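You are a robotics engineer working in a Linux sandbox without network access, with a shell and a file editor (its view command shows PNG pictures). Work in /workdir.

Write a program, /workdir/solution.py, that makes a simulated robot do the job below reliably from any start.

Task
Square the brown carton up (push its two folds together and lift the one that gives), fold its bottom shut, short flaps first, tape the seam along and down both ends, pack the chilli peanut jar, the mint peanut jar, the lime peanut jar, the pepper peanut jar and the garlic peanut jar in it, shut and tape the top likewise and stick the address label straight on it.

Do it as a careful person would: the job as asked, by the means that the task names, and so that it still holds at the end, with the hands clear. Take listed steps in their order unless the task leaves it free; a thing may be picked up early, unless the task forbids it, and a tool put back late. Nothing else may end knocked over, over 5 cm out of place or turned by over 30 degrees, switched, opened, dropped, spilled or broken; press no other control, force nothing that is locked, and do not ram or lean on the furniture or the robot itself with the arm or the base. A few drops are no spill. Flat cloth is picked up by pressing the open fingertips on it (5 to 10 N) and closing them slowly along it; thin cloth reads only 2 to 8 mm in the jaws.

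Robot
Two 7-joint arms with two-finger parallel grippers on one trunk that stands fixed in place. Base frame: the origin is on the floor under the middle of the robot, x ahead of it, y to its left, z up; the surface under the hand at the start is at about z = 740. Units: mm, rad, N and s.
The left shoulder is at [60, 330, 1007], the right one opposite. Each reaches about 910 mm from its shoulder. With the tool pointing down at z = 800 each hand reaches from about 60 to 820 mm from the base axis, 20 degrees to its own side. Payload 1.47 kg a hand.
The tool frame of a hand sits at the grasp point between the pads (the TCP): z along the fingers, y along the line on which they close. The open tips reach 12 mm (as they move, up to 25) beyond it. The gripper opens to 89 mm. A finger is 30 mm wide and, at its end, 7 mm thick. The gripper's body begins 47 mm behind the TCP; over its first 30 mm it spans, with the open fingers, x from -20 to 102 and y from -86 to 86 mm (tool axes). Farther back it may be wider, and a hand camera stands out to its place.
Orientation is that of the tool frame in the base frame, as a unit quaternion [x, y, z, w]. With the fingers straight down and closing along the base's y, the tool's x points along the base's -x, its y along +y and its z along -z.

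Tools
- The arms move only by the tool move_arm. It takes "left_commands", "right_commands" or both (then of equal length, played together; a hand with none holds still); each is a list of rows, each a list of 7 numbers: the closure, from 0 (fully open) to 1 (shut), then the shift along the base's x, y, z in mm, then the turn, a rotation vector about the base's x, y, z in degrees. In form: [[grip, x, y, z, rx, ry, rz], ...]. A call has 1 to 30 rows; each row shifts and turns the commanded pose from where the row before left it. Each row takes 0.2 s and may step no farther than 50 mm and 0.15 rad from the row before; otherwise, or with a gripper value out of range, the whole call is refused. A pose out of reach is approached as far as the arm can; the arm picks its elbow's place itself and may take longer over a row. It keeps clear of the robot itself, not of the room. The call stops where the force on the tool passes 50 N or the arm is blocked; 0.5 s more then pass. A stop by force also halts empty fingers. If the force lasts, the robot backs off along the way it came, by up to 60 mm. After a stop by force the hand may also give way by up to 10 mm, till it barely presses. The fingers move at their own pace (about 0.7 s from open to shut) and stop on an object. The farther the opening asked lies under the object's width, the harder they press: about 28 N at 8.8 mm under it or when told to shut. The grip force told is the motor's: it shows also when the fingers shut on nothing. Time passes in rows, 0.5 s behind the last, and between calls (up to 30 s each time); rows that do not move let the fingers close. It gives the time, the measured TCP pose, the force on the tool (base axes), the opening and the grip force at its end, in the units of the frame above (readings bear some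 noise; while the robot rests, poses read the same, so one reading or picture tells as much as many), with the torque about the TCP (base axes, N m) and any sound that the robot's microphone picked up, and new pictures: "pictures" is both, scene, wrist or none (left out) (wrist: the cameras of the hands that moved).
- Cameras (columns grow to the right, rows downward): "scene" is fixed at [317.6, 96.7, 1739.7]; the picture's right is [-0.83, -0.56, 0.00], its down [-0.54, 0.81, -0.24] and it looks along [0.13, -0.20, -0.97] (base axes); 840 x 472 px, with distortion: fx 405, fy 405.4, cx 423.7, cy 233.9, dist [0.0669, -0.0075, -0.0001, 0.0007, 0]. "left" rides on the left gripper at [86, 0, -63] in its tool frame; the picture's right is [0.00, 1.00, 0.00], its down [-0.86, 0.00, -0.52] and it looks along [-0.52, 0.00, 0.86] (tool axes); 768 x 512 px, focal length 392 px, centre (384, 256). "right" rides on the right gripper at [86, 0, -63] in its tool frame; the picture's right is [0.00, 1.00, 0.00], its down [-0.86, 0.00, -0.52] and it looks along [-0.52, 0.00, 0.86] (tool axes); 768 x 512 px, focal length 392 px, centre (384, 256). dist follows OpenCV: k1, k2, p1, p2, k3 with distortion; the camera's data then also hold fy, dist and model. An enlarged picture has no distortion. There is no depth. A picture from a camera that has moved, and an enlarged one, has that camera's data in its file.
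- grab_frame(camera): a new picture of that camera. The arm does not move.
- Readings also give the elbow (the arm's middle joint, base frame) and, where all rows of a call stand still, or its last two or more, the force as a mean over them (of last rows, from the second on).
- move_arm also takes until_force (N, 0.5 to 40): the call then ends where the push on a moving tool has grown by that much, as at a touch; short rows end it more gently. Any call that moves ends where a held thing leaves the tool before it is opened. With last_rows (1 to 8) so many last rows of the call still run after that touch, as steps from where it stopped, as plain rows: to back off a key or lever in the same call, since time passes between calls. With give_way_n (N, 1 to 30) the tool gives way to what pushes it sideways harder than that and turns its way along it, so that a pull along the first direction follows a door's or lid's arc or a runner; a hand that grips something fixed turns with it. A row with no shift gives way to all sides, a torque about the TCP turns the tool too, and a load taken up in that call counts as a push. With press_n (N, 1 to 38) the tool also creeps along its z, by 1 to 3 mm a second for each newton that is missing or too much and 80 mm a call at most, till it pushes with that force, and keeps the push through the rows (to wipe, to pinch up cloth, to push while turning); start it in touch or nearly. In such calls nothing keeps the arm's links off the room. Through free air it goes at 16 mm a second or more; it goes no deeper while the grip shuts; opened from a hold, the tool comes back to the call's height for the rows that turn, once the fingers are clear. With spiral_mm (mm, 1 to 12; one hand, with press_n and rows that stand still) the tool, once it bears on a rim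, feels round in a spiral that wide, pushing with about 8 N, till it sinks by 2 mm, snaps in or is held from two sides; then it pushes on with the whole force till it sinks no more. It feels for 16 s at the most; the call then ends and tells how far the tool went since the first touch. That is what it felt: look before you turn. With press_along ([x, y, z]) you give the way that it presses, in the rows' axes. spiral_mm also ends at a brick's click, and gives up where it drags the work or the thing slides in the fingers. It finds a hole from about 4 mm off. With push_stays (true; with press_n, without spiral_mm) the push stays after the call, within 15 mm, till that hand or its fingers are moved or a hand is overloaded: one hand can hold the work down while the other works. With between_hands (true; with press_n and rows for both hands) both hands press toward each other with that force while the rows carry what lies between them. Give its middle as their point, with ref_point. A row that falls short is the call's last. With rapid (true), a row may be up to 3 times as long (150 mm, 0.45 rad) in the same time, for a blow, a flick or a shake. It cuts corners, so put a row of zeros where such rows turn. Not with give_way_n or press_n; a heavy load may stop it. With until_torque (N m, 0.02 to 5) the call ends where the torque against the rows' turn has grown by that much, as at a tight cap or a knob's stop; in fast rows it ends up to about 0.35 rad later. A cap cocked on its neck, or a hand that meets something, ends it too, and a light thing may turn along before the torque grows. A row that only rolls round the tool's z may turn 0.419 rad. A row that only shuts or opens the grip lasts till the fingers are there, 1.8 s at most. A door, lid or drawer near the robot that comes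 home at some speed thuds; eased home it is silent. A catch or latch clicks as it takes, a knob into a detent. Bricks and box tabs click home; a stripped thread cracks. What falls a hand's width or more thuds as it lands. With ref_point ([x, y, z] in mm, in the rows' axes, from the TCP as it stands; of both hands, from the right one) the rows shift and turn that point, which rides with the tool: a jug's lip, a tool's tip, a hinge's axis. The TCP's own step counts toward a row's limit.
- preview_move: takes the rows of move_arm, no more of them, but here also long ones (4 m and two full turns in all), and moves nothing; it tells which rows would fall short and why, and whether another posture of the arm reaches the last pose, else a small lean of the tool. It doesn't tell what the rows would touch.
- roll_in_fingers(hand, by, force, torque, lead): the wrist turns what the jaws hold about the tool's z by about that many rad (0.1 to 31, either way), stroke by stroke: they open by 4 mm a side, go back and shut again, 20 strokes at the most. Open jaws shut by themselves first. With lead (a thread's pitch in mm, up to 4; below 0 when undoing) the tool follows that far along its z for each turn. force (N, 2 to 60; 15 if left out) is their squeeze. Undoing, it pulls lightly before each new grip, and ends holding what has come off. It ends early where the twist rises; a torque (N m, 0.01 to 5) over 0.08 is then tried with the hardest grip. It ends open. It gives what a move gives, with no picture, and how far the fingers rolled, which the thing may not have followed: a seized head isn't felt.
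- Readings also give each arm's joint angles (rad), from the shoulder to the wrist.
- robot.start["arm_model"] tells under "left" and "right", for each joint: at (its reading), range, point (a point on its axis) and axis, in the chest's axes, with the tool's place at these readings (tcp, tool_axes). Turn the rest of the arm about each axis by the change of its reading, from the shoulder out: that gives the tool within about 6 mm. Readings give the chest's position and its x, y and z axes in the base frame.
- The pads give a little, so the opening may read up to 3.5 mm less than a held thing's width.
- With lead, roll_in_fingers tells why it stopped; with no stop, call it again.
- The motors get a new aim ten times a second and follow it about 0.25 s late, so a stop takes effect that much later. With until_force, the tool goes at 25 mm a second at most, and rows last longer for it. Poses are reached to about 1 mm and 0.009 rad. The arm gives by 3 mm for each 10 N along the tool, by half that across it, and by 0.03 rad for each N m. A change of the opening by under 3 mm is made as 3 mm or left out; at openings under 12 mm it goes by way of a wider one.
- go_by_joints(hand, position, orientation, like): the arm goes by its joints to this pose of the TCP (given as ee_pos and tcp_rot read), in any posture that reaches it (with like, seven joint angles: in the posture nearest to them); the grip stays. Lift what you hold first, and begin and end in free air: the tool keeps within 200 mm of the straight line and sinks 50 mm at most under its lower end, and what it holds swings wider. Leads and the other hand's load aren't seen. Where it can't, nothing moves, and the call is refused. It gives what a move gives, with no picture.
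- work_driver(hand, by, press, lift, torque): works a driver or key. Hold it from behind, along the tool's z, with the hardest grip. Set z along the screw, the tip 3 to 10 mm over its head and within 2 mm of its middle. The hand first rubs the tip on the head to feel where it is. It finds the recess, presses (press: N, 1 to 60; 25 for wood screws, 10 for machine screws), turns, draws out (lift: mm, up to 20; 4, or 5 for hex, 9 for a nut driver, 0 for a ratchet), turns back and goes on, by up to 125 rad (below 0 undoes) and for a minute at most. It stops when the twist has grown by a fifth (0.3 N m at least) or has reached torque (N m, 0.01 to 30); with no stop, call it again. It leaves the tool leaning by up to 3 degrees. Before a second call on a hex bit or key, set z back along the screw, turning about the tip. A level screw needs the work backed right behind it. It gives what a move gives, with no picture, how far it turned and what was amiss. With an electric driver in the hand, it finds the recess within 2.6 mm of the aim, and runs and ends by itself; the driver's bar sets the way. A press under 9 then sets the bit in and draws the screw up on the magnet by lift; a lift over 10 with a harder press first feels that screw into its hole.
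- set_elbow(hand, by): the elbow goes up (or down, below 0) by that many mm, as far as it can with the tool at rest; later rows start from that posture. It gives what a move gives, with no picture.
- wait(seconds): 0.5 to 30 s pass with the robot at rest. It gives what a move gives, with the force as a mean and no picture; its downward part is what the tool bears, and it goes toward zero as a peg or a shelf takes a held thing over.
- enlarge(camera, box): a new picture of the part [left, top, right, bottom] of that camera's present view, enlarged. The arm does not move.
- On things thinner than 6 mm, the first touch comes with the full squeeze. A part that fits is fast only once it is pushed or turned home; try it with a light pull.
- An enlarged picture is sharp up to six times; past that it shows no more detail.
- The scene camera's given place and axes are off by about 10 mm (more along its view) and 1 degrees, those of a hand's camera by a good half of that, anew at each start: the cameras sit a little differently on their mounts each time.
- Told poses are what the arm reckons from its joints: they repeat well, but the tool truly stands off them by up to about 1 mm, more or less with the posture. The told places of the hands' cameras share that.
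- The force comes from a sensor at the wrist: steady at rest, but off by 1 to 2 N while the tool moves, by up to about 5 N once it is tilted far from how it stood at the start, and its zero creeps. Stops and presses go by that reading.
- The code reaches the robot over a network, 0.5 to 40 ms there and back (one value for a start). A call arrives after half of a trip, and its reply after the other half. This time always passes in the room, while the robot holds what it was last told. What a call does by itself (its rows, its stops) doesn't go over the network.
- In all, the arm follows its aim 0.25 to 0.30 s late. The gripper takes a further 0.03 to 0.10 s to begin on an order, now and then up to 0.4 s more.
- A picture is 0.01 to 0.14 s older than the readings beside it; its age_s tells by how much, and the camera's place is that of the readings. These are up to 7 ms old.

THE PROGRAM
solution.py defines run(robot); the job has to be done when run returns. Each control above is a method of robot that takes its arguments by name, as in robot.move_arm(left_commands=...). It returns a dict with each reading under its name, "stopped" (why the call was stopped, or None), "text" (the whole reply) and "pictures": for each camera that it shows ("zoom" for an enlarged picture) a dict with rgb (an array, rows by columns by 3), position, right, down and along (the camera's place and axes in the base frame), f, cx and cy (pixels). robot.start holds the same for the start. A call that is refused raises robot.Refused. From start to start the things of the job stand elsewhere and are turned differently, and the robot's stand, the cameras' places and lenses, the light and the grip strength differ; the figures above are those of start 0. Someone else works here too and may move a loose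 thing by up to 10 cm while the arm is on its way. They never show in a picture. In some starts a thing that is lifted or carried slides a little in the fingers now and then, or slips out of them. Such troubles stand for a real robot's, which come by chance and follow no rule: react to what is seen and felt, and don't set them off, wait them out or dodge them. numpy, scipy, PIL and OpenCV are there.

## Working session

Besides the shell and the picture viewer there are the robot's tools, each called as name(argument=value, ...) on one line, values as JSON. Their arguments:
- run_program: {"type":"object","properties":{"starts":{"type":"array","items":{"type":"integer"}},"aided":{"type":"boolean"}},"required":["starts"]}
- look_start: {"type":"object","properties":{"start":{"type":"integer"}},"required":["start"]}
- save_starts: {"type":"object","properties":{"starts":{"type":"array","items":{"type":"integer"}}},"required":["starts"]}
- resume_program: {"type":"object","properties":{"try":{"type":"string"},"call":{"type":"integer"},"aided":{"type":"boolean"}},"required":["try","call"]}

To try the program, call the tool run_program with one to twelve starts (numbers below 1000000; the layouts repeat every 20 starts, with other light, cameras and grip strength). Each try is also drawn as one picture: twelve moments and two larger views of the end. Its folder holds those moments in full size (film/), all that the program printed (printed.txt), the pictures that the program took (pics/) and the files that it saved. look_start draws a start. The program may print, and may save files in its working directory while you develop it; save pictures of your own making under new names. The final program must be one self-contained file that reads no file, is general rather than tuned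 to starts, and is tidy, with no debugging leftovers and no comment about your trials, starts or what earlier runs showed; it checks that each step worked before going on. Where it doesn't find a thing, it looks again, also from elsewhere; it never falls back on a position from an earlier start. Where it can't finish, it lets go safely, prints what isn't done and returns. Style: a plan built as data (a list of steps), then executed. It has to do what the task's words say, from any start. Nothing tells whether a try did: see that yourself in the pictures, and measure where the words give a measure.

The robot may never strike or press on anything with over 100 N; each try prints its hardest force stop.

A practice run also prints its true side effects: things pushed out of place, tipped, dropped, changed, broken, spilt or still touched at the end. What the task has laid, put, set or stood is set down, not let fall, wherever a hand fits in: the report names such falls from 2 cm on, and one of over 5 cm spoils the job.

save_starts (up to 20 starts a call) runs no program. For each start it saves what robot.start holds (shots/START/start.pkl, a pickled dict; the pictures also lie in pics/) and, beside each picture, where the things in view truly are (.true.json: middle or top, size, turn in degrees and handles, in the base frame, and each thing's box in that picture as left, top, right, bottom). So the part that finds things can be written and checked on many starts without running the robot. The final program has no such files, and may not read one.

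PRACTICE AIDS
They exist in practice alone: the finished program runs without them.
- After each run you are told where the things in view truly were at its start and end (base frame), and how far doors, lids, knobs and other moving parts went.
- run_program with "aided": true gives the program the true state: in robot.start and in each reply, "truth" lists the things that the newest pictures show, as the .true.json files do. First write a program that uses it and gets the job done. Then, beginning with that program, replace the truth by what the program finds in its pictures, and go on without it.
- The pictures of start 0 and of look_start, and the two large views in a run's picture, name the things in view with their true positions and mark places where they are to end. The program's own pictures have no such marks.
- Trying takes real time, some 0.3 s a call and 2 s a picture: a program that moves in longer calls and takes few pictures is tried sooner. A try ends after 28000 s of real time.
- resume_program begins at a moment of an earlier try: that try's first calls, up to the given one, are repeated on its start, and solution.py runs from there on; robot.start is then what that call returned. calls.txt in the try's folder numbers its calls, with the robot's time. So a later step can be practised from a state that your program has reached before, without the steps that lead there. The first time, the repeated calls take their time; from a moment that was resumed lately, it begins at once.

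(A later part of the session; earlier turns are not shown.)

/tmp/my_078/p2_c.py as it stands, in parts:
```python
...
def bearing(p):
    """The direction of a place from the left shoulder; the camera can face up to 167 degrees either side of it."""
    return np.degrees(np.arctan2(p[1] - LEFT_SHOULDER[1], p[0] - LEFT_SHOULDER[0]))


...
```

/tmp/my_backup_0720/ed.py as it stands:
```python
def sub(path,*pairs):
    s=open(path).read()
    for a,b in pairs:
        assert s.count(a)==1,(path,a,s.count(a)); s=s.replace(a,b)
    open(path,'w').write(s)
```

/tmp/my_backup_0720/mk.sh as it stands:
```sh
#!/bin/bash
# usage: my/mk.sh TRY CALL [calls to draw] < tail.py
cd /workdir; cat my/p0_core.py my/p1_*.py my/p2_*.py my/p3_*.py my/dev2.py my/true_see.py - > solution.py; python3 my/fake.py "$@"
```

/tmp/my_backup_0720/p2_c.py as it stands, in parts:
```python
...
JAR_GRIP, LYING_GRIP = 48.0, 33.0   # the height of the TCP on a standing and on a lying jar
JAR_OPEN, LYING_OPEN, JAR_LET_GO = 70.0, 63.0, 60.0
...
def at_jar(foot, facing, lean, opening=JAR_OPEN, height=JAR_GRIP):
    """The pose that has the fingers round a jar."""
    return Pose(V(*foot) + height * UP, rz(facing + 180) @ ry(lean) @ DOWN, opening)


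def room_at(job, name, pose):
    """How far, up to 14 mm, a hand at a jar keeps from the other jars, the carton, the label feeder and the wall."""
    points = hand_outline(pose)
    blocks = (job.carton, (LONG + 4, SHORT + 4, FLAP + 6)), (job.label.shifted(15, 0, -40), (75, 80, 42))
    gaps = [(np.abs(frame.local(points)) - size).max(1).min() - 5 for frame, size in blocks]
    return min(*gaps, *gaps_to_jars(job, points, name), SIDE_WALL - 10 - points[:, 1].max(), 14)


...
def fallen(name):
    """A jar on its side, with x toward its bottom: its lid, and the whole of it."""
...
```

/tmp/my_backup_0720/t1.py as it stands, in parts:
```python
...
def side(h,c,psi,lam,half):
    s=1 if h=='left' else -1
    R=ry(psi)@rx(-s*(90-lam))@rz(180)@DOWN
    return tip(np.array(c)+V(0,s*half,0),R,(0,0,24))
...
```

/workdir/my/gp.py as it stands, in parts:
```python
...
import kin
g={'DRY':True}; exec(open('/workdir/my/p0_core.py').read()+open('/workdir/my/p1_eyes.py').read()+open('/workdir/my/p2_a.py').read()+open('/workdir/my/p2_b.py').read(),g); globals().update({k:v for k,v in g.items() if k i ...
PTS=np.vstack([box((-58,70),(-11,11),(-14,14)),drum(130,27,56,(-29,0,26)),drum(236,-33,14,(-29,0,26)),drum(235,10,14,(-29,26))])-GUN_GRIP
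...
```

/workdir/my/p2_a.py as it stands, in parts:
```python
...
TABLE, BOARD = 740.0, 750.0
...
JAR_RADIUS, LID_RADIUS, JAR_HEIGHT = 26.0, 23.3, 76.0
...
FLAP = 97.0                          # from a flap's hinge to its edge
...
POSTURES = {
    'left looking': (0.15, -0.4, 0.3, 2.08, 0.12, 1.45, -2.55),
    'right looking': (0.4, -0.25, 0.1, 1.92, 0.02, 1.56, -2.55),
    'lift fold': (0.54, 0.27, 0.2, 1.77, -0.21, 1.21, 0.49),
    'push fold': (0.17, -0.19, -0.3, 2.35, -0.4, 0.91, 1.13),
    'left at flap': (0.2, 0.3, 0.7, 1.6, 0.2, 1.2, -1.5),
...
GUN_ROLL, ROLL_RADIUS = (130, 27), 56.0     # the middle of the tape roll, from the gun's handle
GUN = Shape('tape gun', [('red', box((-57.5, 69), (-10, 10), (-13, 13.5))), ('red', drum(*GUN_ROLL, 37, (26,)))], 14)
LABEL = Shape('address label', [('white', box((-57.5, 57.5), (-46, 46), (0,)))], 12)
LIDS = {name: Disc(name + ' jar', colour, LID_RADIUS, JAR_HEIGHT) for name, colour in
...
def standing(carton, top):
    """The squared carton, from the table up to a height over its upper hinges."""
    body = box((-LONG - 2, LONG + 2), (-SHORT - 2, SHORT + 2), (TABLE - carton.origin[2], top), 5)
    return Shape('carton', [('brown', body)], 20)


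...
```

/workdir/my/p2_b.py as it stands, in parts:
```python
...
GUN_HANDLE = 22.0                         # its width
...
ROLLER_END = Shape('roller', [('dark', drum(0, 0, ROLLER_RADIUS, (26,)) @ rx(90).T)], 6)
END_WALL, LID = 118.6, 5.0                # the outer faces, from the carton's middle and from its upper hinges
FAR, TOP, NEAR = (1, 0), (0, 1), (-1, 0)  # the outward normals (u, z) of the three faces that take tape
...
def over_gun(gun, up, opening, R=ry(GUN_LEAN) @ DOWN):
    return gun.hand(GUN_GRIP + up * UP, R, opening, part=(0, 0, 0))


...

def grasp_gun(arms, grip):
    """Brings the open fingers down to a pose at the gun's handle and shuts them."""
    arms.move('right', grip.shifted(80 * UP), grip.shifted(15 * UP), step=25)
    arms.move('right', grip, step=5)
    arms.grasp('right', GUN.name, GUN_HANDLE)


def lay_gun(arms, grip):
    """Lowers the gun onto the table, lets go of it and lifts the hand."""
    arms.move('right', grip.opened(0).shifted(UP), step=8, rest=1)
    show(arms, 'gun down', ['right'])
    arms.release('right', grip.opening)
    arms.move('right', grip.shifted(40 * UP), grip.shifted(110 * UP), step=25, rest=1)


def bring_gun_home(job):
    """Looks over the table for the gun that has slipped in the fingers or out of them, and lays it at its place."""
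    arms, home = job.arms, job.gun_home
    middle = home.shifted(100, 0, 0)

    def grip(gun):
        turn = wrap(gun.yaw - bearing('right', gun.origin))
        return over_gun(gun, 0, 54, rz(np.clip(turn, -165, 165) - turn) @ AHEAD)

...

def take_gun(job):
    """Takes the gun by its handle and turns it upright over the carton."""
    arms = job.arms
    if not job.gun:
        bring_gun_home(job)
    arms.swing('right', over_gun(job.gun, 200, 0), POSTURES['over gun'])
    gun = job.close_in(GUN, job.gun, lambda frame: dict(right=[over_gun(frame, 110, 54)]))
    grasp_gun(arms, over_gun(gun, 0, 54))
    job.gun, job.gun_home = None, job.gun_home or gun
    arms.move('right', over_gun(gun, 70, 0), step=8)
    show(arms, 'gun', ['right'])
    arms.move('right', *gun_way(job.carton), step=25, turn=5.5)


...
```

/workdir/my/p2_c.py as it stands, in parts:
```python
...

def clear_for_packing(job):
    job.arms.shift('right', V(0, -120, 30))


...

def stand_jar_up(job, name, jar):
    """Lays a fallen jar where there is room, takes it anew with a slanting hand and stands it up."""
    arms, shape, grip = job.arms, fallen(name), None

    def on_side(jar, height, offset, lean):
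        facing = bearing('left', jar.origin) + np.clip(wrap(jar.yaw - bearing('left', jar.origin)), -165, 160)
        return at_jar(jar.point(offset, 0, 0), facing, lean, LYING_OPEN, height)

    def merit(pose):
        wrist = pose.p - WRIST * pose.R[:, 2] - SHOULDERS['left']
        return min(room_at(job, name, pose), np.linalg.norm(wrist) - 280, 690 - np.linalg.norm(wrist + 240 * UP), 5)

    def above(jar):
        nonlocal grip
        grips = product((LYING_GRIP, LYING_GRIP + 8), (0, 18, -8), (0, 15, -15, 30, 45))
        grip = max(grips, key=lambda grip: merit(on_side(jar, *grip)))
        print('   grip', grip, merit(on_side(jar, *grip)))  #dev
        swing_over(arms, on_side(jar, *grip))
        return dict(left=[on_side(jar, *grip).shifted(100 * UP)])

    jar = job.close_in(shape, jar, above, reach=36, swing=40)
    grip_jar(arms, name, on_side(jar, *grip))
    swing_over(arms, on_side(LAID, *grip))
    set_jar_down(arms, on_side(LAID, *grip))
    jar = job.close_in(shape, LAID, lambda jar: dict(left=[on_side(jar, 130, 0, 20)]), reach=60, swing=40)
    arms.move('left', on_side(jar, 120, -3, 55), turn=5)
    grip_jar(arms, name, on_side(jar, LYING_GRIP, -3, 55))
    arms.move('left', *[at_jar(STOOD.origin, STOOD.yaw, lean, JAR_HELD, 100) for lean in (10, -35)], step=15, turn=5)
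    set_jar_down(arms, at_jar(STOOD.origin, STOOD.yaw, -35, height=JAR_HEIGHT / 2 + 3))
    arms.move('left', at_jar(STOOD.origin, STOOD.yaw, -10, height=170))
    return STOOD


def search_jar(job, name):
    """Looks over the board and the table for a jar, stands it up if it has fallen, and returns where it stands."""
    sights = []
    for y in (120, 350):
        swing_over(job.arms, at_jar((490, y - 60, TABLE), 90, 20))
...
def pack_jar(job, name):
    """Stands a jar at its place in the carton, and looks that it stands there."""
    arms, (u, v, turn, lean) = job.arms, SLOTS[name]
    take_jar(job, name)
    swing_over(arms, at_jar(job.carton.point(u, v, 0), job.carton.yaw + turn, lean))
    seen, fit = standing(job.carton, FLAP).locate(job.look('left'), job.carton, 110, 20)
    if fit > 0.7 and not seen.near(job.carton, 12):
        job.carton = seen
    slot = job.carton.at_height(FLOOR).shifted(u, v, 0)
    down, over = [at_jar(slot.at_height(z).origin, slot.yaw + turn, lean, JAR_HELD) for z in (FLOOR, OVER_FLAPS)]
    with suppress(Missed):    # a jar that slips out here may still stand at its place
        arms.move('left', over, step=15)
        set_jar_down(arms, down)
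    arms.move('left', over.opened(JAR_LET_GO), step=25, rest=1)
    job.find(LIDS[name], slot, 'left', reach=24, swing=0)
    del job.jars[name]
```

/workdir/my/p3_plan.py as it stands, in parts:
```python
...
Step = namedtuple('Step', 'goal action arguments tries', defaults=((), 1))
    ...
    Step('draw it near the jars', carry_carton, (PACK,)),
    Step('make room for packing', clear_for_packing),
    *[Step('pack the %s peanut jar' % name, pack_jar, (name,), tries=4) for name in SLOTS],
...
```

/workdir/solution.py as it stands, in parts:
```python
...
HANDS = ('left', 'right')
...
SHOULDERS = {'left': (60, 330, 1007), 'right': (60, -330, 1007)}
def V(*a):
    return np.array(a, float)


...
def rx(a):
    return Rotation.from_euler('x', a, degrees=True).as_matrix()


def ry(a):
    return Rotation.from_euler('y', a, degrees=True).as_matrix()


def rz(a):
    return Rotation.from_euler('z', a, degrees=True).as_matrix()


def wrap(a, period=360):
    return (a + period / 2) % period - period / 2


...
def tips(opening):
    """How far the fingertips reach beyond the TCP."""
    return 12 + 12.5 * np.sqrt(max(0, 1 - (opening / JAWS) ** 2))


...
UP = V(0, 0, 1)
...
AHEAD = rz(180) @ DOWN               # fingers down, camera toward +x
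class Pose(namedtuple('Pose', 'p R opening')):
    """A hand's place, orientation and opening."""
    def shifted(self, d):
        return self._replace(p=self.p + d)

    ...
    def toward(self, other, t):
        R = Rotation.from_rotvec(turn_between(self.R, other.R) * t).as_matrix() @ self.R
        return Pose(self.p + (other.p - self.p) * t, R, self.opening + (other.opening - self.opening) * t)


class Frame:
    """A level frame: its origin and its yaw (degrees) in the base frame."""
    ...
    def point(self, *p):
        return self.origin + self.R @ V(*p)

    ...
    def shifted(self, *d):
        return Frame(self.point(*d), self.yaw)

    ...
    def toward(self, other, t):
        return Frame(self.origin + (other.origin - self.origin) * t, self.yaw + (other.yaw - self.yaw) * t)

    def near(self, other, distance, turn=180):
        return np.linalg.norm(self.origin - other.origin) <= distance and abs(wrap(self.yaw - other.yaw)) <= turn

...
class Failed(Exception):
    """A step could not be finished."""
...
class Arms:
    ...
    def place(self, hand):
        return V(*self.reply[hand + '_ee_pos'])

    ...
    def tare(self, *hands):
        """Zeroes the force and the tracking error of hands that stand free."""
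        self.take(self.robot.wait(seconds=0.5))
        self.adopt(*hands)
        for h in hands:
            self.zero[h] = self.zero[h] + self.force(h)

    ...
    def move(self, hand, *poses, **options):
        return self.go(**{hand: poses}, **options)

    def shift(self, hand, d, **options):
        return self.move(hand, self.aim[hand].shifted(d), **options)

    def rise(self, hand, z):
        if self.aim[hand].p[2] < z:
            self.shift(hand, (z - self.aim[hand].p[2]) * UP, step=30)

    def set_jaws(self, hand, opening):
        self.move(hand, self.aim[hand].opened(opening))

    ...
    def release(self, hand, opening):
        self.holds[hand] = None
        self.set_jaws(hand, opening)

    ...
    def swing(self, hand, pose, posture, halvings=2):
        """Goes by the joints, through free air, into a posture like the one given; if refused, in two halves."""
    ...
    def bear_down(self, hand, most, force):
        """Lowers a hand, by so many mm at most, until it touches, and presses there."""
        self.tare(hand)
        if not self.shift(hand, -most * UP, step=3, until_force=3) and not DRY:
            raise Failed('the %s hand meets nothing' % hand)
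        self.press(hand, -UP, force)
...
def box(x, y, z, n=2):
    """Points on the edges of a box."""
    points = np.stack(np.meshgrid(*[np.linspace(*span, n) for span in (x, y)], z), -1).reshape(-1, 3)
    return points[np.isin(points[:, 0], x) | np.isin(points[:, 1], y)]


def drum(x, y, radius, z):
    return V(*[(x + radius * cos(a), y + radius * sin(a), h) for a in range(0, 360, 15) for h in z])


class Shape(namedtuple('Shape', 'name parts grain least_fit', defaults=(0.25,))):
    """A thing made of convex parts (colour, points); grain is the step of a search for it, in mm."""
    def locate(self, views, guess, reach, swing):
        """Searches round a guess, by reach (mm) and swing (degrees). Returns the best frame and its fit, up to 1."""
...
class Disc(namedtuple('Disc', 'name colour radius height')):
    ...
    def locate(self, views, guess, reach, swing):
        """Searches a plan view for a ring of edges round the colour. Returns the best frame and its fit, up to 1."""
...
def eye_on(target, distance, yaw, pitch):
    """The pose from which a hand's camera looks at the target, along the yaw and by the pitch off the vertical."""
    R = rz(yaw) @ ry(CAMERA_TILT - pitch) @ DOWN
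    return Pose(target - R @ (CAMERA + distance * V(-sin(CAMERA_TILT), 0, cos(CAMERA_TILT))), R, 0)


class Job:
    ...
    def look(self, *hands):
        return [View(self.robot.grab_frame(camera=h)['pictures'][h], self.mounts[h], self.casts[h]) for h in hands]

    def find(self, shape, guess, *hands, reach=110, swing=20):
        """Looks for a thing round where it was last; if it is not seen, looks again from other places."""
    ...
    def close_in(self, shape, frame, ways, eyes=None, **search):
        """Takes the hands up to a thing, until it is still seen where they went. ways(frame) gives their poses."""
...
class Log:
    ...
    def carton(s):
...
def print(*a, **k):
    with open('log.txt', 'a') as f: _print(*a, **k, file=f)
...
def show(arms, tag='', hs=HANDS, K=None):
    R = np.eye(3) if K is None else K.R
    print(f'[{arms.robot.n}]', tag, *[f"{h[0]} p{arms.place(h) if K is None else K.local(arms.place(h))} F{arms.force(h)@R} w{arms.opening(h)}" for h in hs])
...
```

View /workdir/my/a.png

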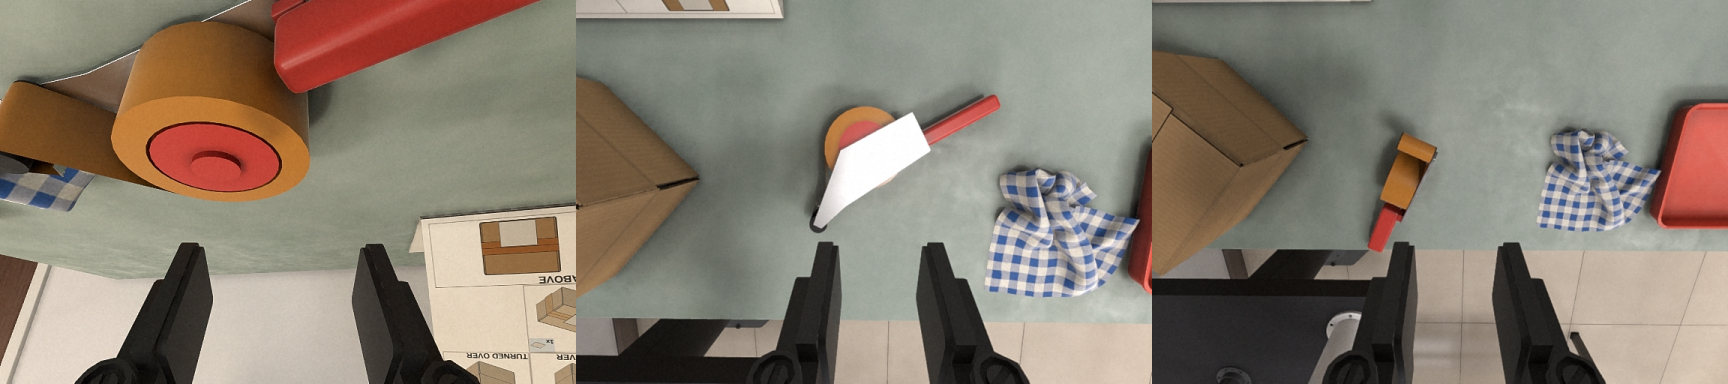

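```bash
cd /workdir; cat > /tmp/e2.py <<'E'
exec(open('/workdir/my/ed.py').read())
sub('/workdir/my/p2_a.py',
('''GUN = Shape('tape gun', [('red', box((-57.5, 69), (-10, 10), (-13, 13.5))), ('red', drum(*GUN_ROLL, 37, (26,)))], 14)
''','''HANDLE = box((-57.5, 69), (-10, 10), (-13, 13.5))
GUN = Shape('tape gun', [('red', HANDLE), ('red', drum(*GUN_ROLL, 37, (26,)))], 14)
'''))
s=open('/workdir/my/p2_b.py').read()
a=s.index('def bring_gun_home'); b=s.index('def take_gun')
s=s[:a]+'''def spot_gun(job):
    """Looks over the table for the gun's handle. Returns the gun's frame and how it has come to rest."""
    arms, middle = job.arms, job.gun_home.shifted(160, 0, 0)
    with suppress(OutOfReach):
        arms.rise('right', TABLE + 300)
    arms.set_jaws('right', 0)
    arms.swing('right', eye_on(middle.origin, 450, 180, 0), POSTURES['over fallen gun'])
    handle = job.find(GUN._replace(parts=[('red', HANDLE)]), middle, 'right', reach=300, swing=90)
    views = job.look('right')
    found = [(*shape.locate(views, Frame(handle.origin, wrap(handle.yaw + turn)), 42, 10), rest)
             for rest, shape in GUN_RESTS.items() for turn in (0, 180)]
    gun, fit, rest = max(found, key=lambda entry: entry[1])
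    print('   rest', rest)  #dev
    if fit < GUN.least_fit:
        raise Failed('the tape gun lies so that it cannot be taken')
    return gun, rest


def roll_gun(arms, rest):
    """Rolls the gun about its handle, sets it down and lets it tip onto its next side."""
    R = ry(-20 if rest == 'upside down' else 7) @ rx(72) @ AHEAD
    arms.move('right', over_gun(ROLLING_PLACE, 90, 0, R), over_gun(ROLLING_PLACE, 60, 0, R), step=15, turn=5, rest=1)
    arms.tare('right')
    arms.shift('right', -50 * UP, step=3, until_force=2.5)
    show(arms, 'rolled', ['right'])
    arms.release('right', 36)
    arms.shift('right', -50 * arms.aim['right'].R[:, 2], step=5)
    arms.move('right', arms.aim['right'].shifted(120 * UP), over_gun(ROLLING_PLACE, 220, 36, AHEAD), step=25)


def bring_gun_home(job):
    """Finds the gun that has slipped in the fingers or out of them, turns it roll up and lays it at its place."""
    arms, home = job.arms, job.gun_home

    def facing(gun):
        towards = bearing('right', gun.origin)
        return towards + np.clip(wrap(gun.yaw - towards), -165, 165)

    def grip(gun, up):
        return over_gun(gun, up, 54, rz(facing(gun) - gun.yaw) @ AHEAD)

    def above(gun):
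        pose = grip(gun, 140)
        beyond = np.hypot(*(pose.p - SHOULDERS['right'])[:2]) - 620
        pose = pose.shifted(rz(bearing('right', pose.p)) @ V(-max(beyond, 0), 0, 0))
        arms.swing('right', pose.shifted(110 * UP), POSTURES['over fallen gun'])
        return dict(right=[pose])

    for _ in range(8):
        gun, rest = spot_gun(job)
        if rest == 'flat' and gun.near(home, 20, 6):
            job.gun = gun
            return
        with suppress(Missed, Unseen):
            gun = job.close_in(GUN_RESTS[rest], gun, above)
            up, width = (14, GUN_HANDLE + 4) if rest == 'on edge' else (0, GUN_HANDLE)
            grasp_gun(arms, grip(gun, up), width)
            arms.shift('right', 70 * UP, step=8)
            start, end = Frame(gun.origin, facing(gun)), home if rest == 'flat' else ROLLING_PLACE
            way = [over_gun(start.toward(end, t), 70 + up, 0, AHEAD) for t in (0.25, 0.5, 0.75, 1)]
            arms.move('right', *way, step=25, turn=5.5)
            if rest == 'flat':
                lay_gun(arms, grip(home, 0))
            else:
                roll_gun(arms, rest)
    raise Failed('the tape gun cannot be laid at its place')


'''+s[b:]
open('/workdir/my/p2_b.py','w').write(s)
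sub('/workdir/my/p2_b.py',
('''def grasp_gun(arms, grip):''','''def grasp_gun(arms, grip, width=GUN_HANDLE):'''),
('''GUN.name, GUN_HANDLE)''','''GUN.name, width)'''),
('''END_WALL, LID = 118.6''','''ON_EDGE = (ry(-20) @ rx(-90)).T
GUN_RESTS = {
    'flat': GUN,
    'on edge': GUN._replace(parts=[('red', HANDLE @ ON_EDGE), ('brown', drum(*GUN_ROLL, 54, (-23, 23)) @ ON_EDGE)]),
    'upside down': GUN._replace(parts=[('red', np.minimum(HANDLE, 55)), ('brown', box((112, 148), (-78, -68), (24,)))]),
}
ROLLING_PLACE = Frame((540, -490, TABLE + 29), -55)    # where a gun that does not lie flat is rolled over
END_WALL, LID = 118.6'''))
sub('/workdir/my/p2_c.py',
('''def clear_for_packing(job):
    job.arms.shift('right', V(0, -120, 30))
''','''def watch_carton(job):
    """Takes the right hand out of the left one's way, to where its camera sees the whole carton."""
    job.arms.shift('right', V(0, -120, 30))
    job.arms.swing('right', eye_on(job.carton.point(0, 0, 30), 460, job.carton.yaw + 180, 48), POSTURES['over label'])


def follow_carton(job):
    """Notes a new place of the open carton if both cameras see it there; the jar in the hand hides part of it."""
    left, right = [standing(job.carton, FLAP).locate(job.look(h), job.carton, 110, 20)[0] for h in HANDS]
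    if left.near(right, 12, 5) and not any(seen.near(job.carton, 12) for seen in (left, right)):
        job.carton = left.toward(right, 0.5)
'''),
('''    seen, fit = standing(job.carton, FLAP).locate(job.look('left'), job.carton, 110, 20)
    if fit > 0.7 and not seen.near(job.carton, 12):
        job.carton = seen
''','''    follow_carton(job)
'''),
('''def stand_jar_up(job, name, jar):
    """Lays a fallen jar where there is room, takes it anew with a slanting hand and stands it up."""
    arms, shape, grip = job.arms, fallen(name), None

    def on_side(jar, height, offset, lean):
        facing = bearing('left', jar.origin) + np.clip(wrap(jar.yaw - bearing('left', jar.origin)), -165, 160)
        return at_jar(jar.point(offset, 0, 0), facing, lean, LYING_OPEN, height)

''','''def on_side(jar, height, offset, lean):
    """The pose that has the fingers round a fallen jar, by the offset from its middle toward its bottom."""
    facing = bearing('left', jar.origin) + np.clip(wrap(jar.yaw - bearing('left', jar.origin)), -165, 160)
    return at_jar(jar.point(offset, 0, 0), facing, lean, LYING_OPEN, height)


def draw_jar_clear(job, name, jar):
    """Sets the half-open fingertips astride a fallen jar and draws it toward where there is most room round it."""
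    def astride(offset, tilt):
        axis = on_side(jar, JAR_RADIUS, offset, 0)
        R = axis.R @ rx(tilt)
        return Pose(axis.p - (tips(36) + 19) * R[:, 2], R, 36)

    def room(way):
        return sum(room_at(job, name, on_side(jar, LYING_GRIP, 0, 0).shifted(t * way)) for t in (0.3, 0.6, 1))

    arms = job.arms
    pose = max((astride(*how) for how in product((0, -18, 18), (0, 25, -25))),
               key=lambda pose: min(room_at(job, name, pose), 3))
    way = max((rz(a) @ V(50, 0, 0) for a in range(0, 360, 20)), key=room)
    arms.move('left', pose.shifted(90 * UP), pose.shifted(45 * UP), step=15)
    arms.bear_down('left', 65, 7)
    show(arms, 'astride %s' % way, ['left'])
    arms.shift('left', way, step=4, rest=2, until_force=15)
    arms.shift('left', 90 * UP, step=10)
    return Frame(jar.origin + way, jar.yaw)


def stand_jar_up(job, name, jar):
    """Lays a fallen jar where there is room, takes it anew with a slanting hand and stands it up."""
    arms, shape, grip = job.arms, fallen(name), None

'''),
('''    jar = job.close_in(shape, jar, above, reach=36, swing=40)
''','''    jar = job.close_in(shape, jar, above, reach=36, swing=40)
    for _ in range(2):
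        if room_at(job, name, on_side(jar, *grip)) < 0:
            jar = job.close_in(shape, draw_jar_clear(job, name, jar), above, reach=60, swing=40)
'''))
sub('/workdir/my/p3_plan.py',("Step('make room for packing', clear_for_packing)","Step('make room for packing', watch_carton)"))
E
python3 /tmp/e2.py; my/mk.sh 6 0 < /dev/null | grep -v "link 8" | sed -n '13,$p'; ls runs/093_start205/job_* runs/093_start208/job_* | xargs -n1 basename | sort -t_ -k2 -n | tr '\n' ' '; grep "==" runs/093_start208/log.txt | cut -c1-60 | tail -7; grep -A3 "^def tell" runs/083_start16/solution.py | cut -c1-250; grep -A22 "^def lay" runs/078_start42/solution.py | tail -28| cut -c1-200
```

```text
call 88: pair 23.0 links (8, 8) row 0
call 165 swing left: sink 8
call 199 swing left: line -5
call 200 swing right: sink 17
call 334: pair 6.0 links (8, 8) row 8
call 335: pair 23.0 links (8, 8) row 0
call 395: right self 12.55 row 12
call 396: right self 4.56 row 5
call 397: right self 6.37 row 0
call 398: right self 13.88 row 2
call 412 swing left: sink 10
dry ok 464 calls 738 s {'left': array([-0.1, -0. ,  0.4,  2.6, -0.9, -0.4,  2.2]), 'right': array([ 0.2, -0. ,  0.1,  2. , -0. ,  1.2,  1. ])}
job_7.txt job_7.txt job_47.txt job_47.txt job_64.txt job_66.txt job_77.txt job_79.txt job_94.txt job_97.txt job_107.txt job_147.txt job_155.txt job_161.txt job_193.txt job_206.txt job_207.txt job_227.txt job_246.txt job_265.txt job_300.txt == 9 turn it over 193 t 372 [-0.12, -0.22, 0.76, 2.21, -2.26
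== 10 draw it near the jars 206 t 389 [0.0, 0.27, 0.76, 1.68
== 11 make room for packing 207 t 391 [0.0, 0.27, 0.76, 1.68
== 12 pack the chilli peanut jar 227 t 426 [0.62, 0.52, 0.36
== 13 pack the mint peanut jar 246 t 458 [0.5, 0.3, 0.45, 1.
== 14 pack the lime peanut jar 265 t 492 [0.55, 0.43, 0.44, 
== 15 pack the pepper peanut jar 300 t 549 [0.65, 0.61, 0.45
def tell(job):
    if DRY: return
    job.robot.grab_frame(camera='scene'); t = job.robot.truth['red tape gun']
    print('  TRUE', 'red tape gun' in job.robot.seen, {k: v for k, v in t.items() if k not in ('name', 'size', 'box')})
```

```bash
cd /workdir && ls my runs | head -150 && wc -l my/p*.py && cat my/mk.sh my/res.sh my/final.py
```

```text
my:
a.png
b.png
base.py
cam.py
col.py
cols.py
dev.py
dev2.py
drop.py
drop.sh
ed.py
fake.py
final.py
flaps.py
gfit.py
gp.py
gun.py
kin.py
last.sh
lids.py
m.py
margins.py
mk.sh
mont.py
opt.py
p0_core.py
p1_eyes.py
p2_a.py
p2_b.py
p2_c.py
p2_d.py
p3_plan.py
pics.py
plan.py
res.sh
res2.sh
seat.py
seq.py
slots.py
st.py
sv.py
t1.py
t10.py
t11.py
t12.py
t13.py
t14.py
t15.py
t16.py
t17.py
t18.py
t19.py
t2.py
t20.py
t3.py
t4.py
t5.py
t6.py
t7.py
t8.py
t9.py
top.sh
topple.py
trk.py
true_see.py
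v1.py
v2.py
vis.py
why.sh

runs:
002_start15
003_start15
004_start15
005_start15
006_start15
007_start15
008_start15
009_start15
010_start15
011_start15
012_start15
013_start15
014_start15
015_start15
016_start15
017_start15
018_start15
019_start15
020_start15
021_start15
022_start15
023_start15
024_start15
025_start15
026_start15
027_start15
028_start15
029_start15
030_start15
031_start15
032_start15
033_start15
034_start15
035_start15
036_start15
037_start15
038_start15
039_start1
039_start12
039_start15
039_start3
039_start6
039_start8
040_start15
041_start15
042_start15
043_start15
044_start15
045_start15
046_start15
047_start15
048_start15
049_start15
050_start15
051_start15
052_start15
053_start15
054_start15
055_start15
056_start15
057_start0
057_start10
057_start15
057_start7
058_start16
059_start16
059_start3
060_start16
061_start16
062_start15
063_start16
064_start16
064_start3
065_start3
066_start3
067_start3
068_start3
069_start3
  321 my/p0_core.py
  271 my/p1_eyes.py
  373 my/p2_a.py
  323 my/p2_b.py
  235 my/p2_c.py
  117 my/p2_d.py
   76 my/p3_plan.py
    9 my/pics.py
   26 my/plan.py
 1751 total
#!/bin/bash
# usage: my/mk.sh TRY CALL [calls to draw] < tail.py
cd /workdir; cat my/p0_core.py my/p1_*.py my/p2_*.py my/p3_*.py my/dev2.py my/true_see.py - > solution.py; python3 my/fake.py "$@"
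#!/bin/bash
# usage: my/res.sh RUN JOBN FIRST LAST [CALL] : builds solution.py that resumes from the dumped state, at PLAN[FIRST..LAST]
cd /workdir; d=$(ls -d runs/$1* | head -1); n=${5:-$2}
printf 'def run(robot):\n    resume(robot, %s, %s, %s)\n' "$(cat $d/job_$2.txt)" $3 $4 | my/mk.sh $(basename $d) $n
"""builds the final solution.py, without the development lines"""
import glob,re
parts=[open(f).read().strip('\n') for f in sorted(glob.glob('/workdir/my/p[0-3]_*.py'))]
s='\n\n\n'.join(parts)+'\n'
s=''.join(l for l in s.splitlines(True) if not l.rstrip().endswith('#dev') and not re.match(r'\s*(show|snap|joints|peek)\(',l))
s=s.replace(' and not DRY','').replace(' or DRY','')
assert 'DRY' not in s
compile(s,'solution.py','exec'); open('/workdir/solution.py','w').write(s); print(len(s.splitlines()),'lines')
```

```bash
cd /workdir && cat my/p0_core.py
```

```text
"""Squares up a flat carton, tapes its bottom, packs five jars, tapes its top and labels it.

The job is the list PLAN at the end of this file. Lengths are in mm, forces in N and angles in degrees,
except for joint angles. In the standing carton's axes, u runs along the seam, away from the robot, and v to its left.
"""
import re
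from collections import namedtuple
from contextlib import suppress
from itertools import combinations, product

import cv2
import numpy as np
from scipy.ndimage import map_coordinates
from scipy.optimize import least_squares, minimize
from scipy.spatial.transform import Rotation

# ---------------------------------------------------------------- geometry

HANDS = ('left', 'right')
JAWS = 89.0
WRIST = 255.0    # how far the wrist lies behind the TCP
SHOULDERS = {'left': (60, 330, 1007), 'right': (60, -330, 1007)}


def V(*a):
    return np.array(a, float)


def unit(a):
    return np.asarray(a, float) / np.linalg.norm(a)


def sin(a):
    return np.sin(np.radians(a))


def cos(a):
    return np.cos(np.radians(a))


def rx(a):
    return Rotation.from_euler('x', a, degrees=True).as_matrix()


def ry(a):
    return Rotation.from_euler('y', a, degrees=True).as_matrix()


def rz(a):
    return Rotation.from_euler('z', a, degrees=True).as_matrix()


def wrap(a, period=360):
    return (a + period / 2) % period - period / 2


def turn_between(A, B):
    return Rotation.from_matrix(B @ A.T).as_rotvec()


def bearing(hand, p):
    """The direction of a place from a shoulder; the hand's camera can face up to 167 degrees either side of it."""
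    x, y, _ = p - SHOULDERS[hand]
    return np.degrees(np.arctan2(y, x))


def tips(opening):
    """How far the fingertips reach beyond the TCP."""
    return 12 + 12.5 * np.sqrt(max(0, 1 - (opening / JAWS) ** 2))


def hand_outline(pose):
    """Points on the fingers, the gripper's body and its camera."""
    y, z = pose.opening / 2, tips(pose.opening)
    boxes = [((-25, 25), (-52, 52), (-130, -47)), ((75, 110), (-20, 20), (-100, -58)),
             ((-55, -28), (-20, 20), (-120, -82))]
    for s in (1, -1):
        boxes.append(((-15, 15), (s * y, s * (y + 12)), (z - 45, z)))
        boxes += [((-12, 12), (s * y, s * (y + out)), (-70, front)) for out, front in ((18, -20), (31, -34), (45, -48))]
    points = [point for spans in boxes for point in product(*[np.linspace(a, b, 5) for a, b in spans])]
    return pose.p + points @ pose.R.T


UP = V(0, 0, 1)
DOWN = np.diag([-1.0, 1.0, -1.0])    # fingers down, camera toward -x
ACROSS = rz(90) @ DOWN               # fingers down, camera toward -y
AHEAD = rz(180) @ DOWN               # fingers down, camera toward +x


class Pose(namedtuple('Pose', 'p R opening')):
    """A hand's place, orientation and opening."""

    def shifted(self, d):
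        return self._replace(p=self.p + d)

    def opened(self, opening):
        return self._replace(opening=opening)

    def toward(self, other, t):
        R = Rotation.from_rotvec(turn_between(self.R, other.R) * t).as_matrix() @ self.R
        return Pose(self.p + (other.p - self.p) * t, R, self.opening + (other.opening - self.opening) * t)


class Frame:
    """A level frame: its origin and its yaw (degrees) in the base frame."""

    def __init__(self, origin, yaw):
        self.origin, self.yaw, self.R = V(*origin), yaw, rz(yaw)

    def point(self, *p):
        return self.origin + self.R @ V(*p)

    def local(self, p):
        return (np.asarray(p) - self.origin) @ self.R

    def shifted(self, *d):
        return Frame(self.point(*d), self.yaw)

    def at_height(self, z):
        return Frame((*self.origin[:2], z), self.yaw)

    def toward(self, other, t):
        return Frame(self.origin + (other.origin - self.origin) * t, self.yaw + (other.yaw - self.yaw) * t)

    def near(self, other, distance, turn=180):
        return np.linalg.norm(self.origin - other.origin) <= distance and abs(wrap(self.yaw - other.yaw)) <= turn

    def hand(self, p, R, opening=0, part=None):
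        """The pose that puts a part of the tool (the middle of the fingertips, if none is named) at p."""
        part = (0, 0, tips(opening)) if part is None else part
        return Pose(self.point(*p) - self.R @ R @ V(*part), self.R @ R, opening)


# ---------------------------------------------------------------- moving

class Failed(Exception):
    """A step could not be finished."""


class OutOfReach(Failed):
    """A hand could only go part of the way."""


class Unseen(Failed):
    """A thing is not near where it was."""


class Missed(Failed):
    """The fingers have not got a thing, or have lost it; the step may be tried again."""


class Arms:
    """Keeps the commanded poses and turns lists of poses into rows."""

    def __init__(self, robot):
        self.robot, self.reply = robot, robot.start
        self.aim = {h: Pose(self.place(h), self.axes(h), self.opening(h)) for h in HANDS}
        self.zero = {h: np.zeros(3) for h in HANDS}
        self.holds = {h: None for h in HANDS}
        self.heard = ''

    def place(self, hand):
        return V(*self.reply[hand + '_ee_pos'])

    def axes(self, hand):
        return Rotation.from_quat(self.reply[hand + '_tcp_rot']).as_matrix()

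    def opening(self, hand):
        return self.reply[hand + '_grip_width']

    def force(self, hand):
        return V(*self.reply.get(hand + '_mean force', self.reply[hand + '_contact_force'])) - self.zero[hand]

    def take(self, reply):
        self.reply = reply
        self.heard += ' ' + (reply.get('heard') or '')

    def adopt(self, *hands):
        """Takes the measured poses as the commanded ones."""
        for h in hands:
            self.aim[h] = Pose(self.place(h), self.axes(h), self.aim[h].opening)

    def tare(self, *hands):
        """Zeroes the force and the tracking error of hands that stand free."""
        self.take(self.robot.wait(seconds=0.5))
        self.adopt(*hands)
        for h in hands:
            self.zero[h] = self.zero[h] + self.force(h)

    def spell_out(self, ways, step, turn):
        """The hands' ways as equally long lists of poses, one for each row."""
        track = {h: [self.aim[h]] for h in ways}
        for k in range(max(map(len, ways.values()))):
            legs = {h: (track[h][-1], way[min(k, len(way) - 1)]) for h, way in ways.items()}
            rows = max(max(np.linalg.norm(b.p - a.p) / step, np.degrees(np.linalg.norm(turn_between(a.R, b.R))) / turn)
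                       for a, b in legs.values())
            rows = max(1, int(np.ceil(rows)))
            for h, (a, b) in legs.items():
                track[h] += [a.toward(b, (i + 1) / rows) for i in range(rows)]
        return {h: poses[1:] for h, poses in track.items()}

    def rows(self, hand, poses):
        return [np.r_[np.clip(1 - b.opening / JAWS, 0, 1), b.p - a.p, np.degrees(turn_between(a.R, b.R))].tolist()
                for a, b in zip([self.aim[hand]] + poses, poses)]

    def go(self, left=None, right=None, step=45, turn=8, rest=0, **options):
        """Moves through lists of poses. Returns True if a touch that was asked for ended the move."""
        ways = {h: list(way) + [way[-1]] * rest for h, way in zip(HANDS, (left, right)) if way}
        track = self.spell_out(ways, step, turn) if ways else {}
        while any(track.values()):
            before = dict(self.aim)
            commands = {h + '_commands': self.rows(h, poses[:30]) for h, poses in track.items()}
            self.take(self.robot.move_arm(**commands, **options))
            stopped = self.reply['stopped'] or ''
            row = re.search(r'row (\d+)', stopped)
            done = int(row.group(1)) if row else 30
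            for h, poses in track.items():
                self.aim[h] = poses[:done][-1]
            if not stopped and 'out of reach' not in self.reply['text']:
                track = {h: poses[30:] for h, poses in track.items()}
                continue
            self.adopt(*HANDS)
            if 'as much as was asked' in stopped:
                idle = {h: [before[h]] for h in HANDS if h not in track}
                if any(np.linalg.norm(way[0].p - self.aim[h].p) > 2 for h, way in idle.items()):
                    self.go(**idle, step=4)
                return True
            if 'held thing left' not in stopped:
                raise Failed(stopped) if stopped else OutOfReach('a pose is out of reach')
            hand = 'left' if 'left hand' in stopped else 'right'
            self.check_hold(hand)
            track = self.spell_out({h: track[h][done - 1:] if h in track else [before[h]] for h in HANDS}, step, turn)
        return False

    def check_hold(self, hand):
        """Called when something is felt to leave a hand; that only matters if the hand was meant to hold it."""
        lost, self.holds[hand] = self.holds[hand], None
        if lost:
            raise Missed('the %s has slipped out of the fingers' % lost)

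    def move(self, hand, *poses, **options):
        return self.go(**{hand: poses}, **options)

    def shift(self, hand, d, **options):
        return self.move(hand, self.aim[hand].shifted(d), **options)

    def rise(self, hand, z):
        if self.aim[hand].p[2] < z:
            self.shift(hand, (z - self.aim[hand].p[2]) * UP, step=30)

    def set_jaws(self, hand, opening):
        self.move(hand, self.aim[hand].opened(opening))

    def grasp(self, hand, name, width, opening=0):
        """Closes the fingers on a thing; if they do not stop at its width, opens them and draws back."""
        before = self.aim[hand]
        self.set_jaws(hand, opening)
        if abs(self.opening(hand) - width) > 2.2 and not DRY:
            self.move(hand, before)
            self.shift(hand, 90 * UP, step=20)
            raise Missed('the %s is not between the fingers' % name)
        self.holds[hand] = name

    def release(self, hand, opening):
        self.holds[hand] = None
        self.set_jaws(hand, opening)

    def pose_at(self, hand, angles):
        """Where the joint angles put the hand."""
        start = self.robot.start
        model, chest = start['arm_model'][hand], np.array(start['chest axes']).T
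        p, R = V(*model['tcp']), np.array(model['tool_axes']).T
        turns = Rotation.from_rotvec(np.array(model['axis']) * (angles - model['at'])[:, None]).as_matrix()
        for point, turn in zip(model['point'][::-1], turns[::-1]):
            p, R = point + turn @ (p - point), turn @ R
        return Pose(start['chest position'] + chest @ p, chest @ R, self.aim[hand].opening)

    def angles_for(self, hand, pose, posture):
        """The joint angles that give the pose, with the upper arm turned as in the posture given."""
        def miss(angles):
            there = self.pose_at(hand, angles)
            return np.r_[(there.p - pose.p) / 300, turn_between(pose.R, there.R),
                         (angles - posture) * (0.002, 0.002, 0.03, 0.002, 0.002, 0.002, 0.002)]

        return least_squares(miss, posture, bounds=np.array(self.robot.start['arm_model'][hand]['range']).T).x

    def swing(self, hand, pose, posture, halvings=2):
        """Goes by the joints, through free air, into a posture like the one given; if refused, in two halves."""
        like = self.angles_for(hand, pose, posture)
        try:
            self.take(self.robot.go_by_joints(hand=hand, position=pose.p.tolist(), like=like.tolist(),
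                                              orientation=Rotation.from_matrix(pose.R).as_quat().tolist()))
        except self.robot.Refused as refusal:
            print('   refused', refusal, np.round(like, 2).tolist())  #dev
            if not halvings:
                raise Failed(str(refusal)) from None
            between = (like + self.reply[hand + '_joint angles']) / 2
            midway = self.pose_at(hand, between)._replace(p=(self.place(hand) + pose.p) / 2)
            self.swing(hand, midway, between, halvings - 1)
            self.swing(hand, pose, like, halvings - 1)
            return
        self.adopt(hand)
        if self.reply['stopped']:
            if 'held thing left' in self.reply['stopped']:
                self.check_hold(hand)
            raise Failed(self.reply['stopped'])

    def press(self, hand, way, force, tries=4):
        """Corrects the commanded pose along a direction until the hand pushes that way with the force given."""
        for _ in range(tries):
            missing = force + self.force(hand) @ way
            if abs(missing) < 0.15 * force:
                return
            self.shift(hand, way * np.clip(missing * 0.4, -6, 6), step=4, rest=2)

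    def bear_down(self, hand, most, force):
        """Lowers a hand, by so many mm at most, until it touches, and presses there."""
        self.tare(hand)
        if not self.shift(hand, -most * UP, step=3, until_force=3) and not DRY:
            raise Failed('the %s hand meets nothing' % hand)
        self.press(hand, -UP, force)
```

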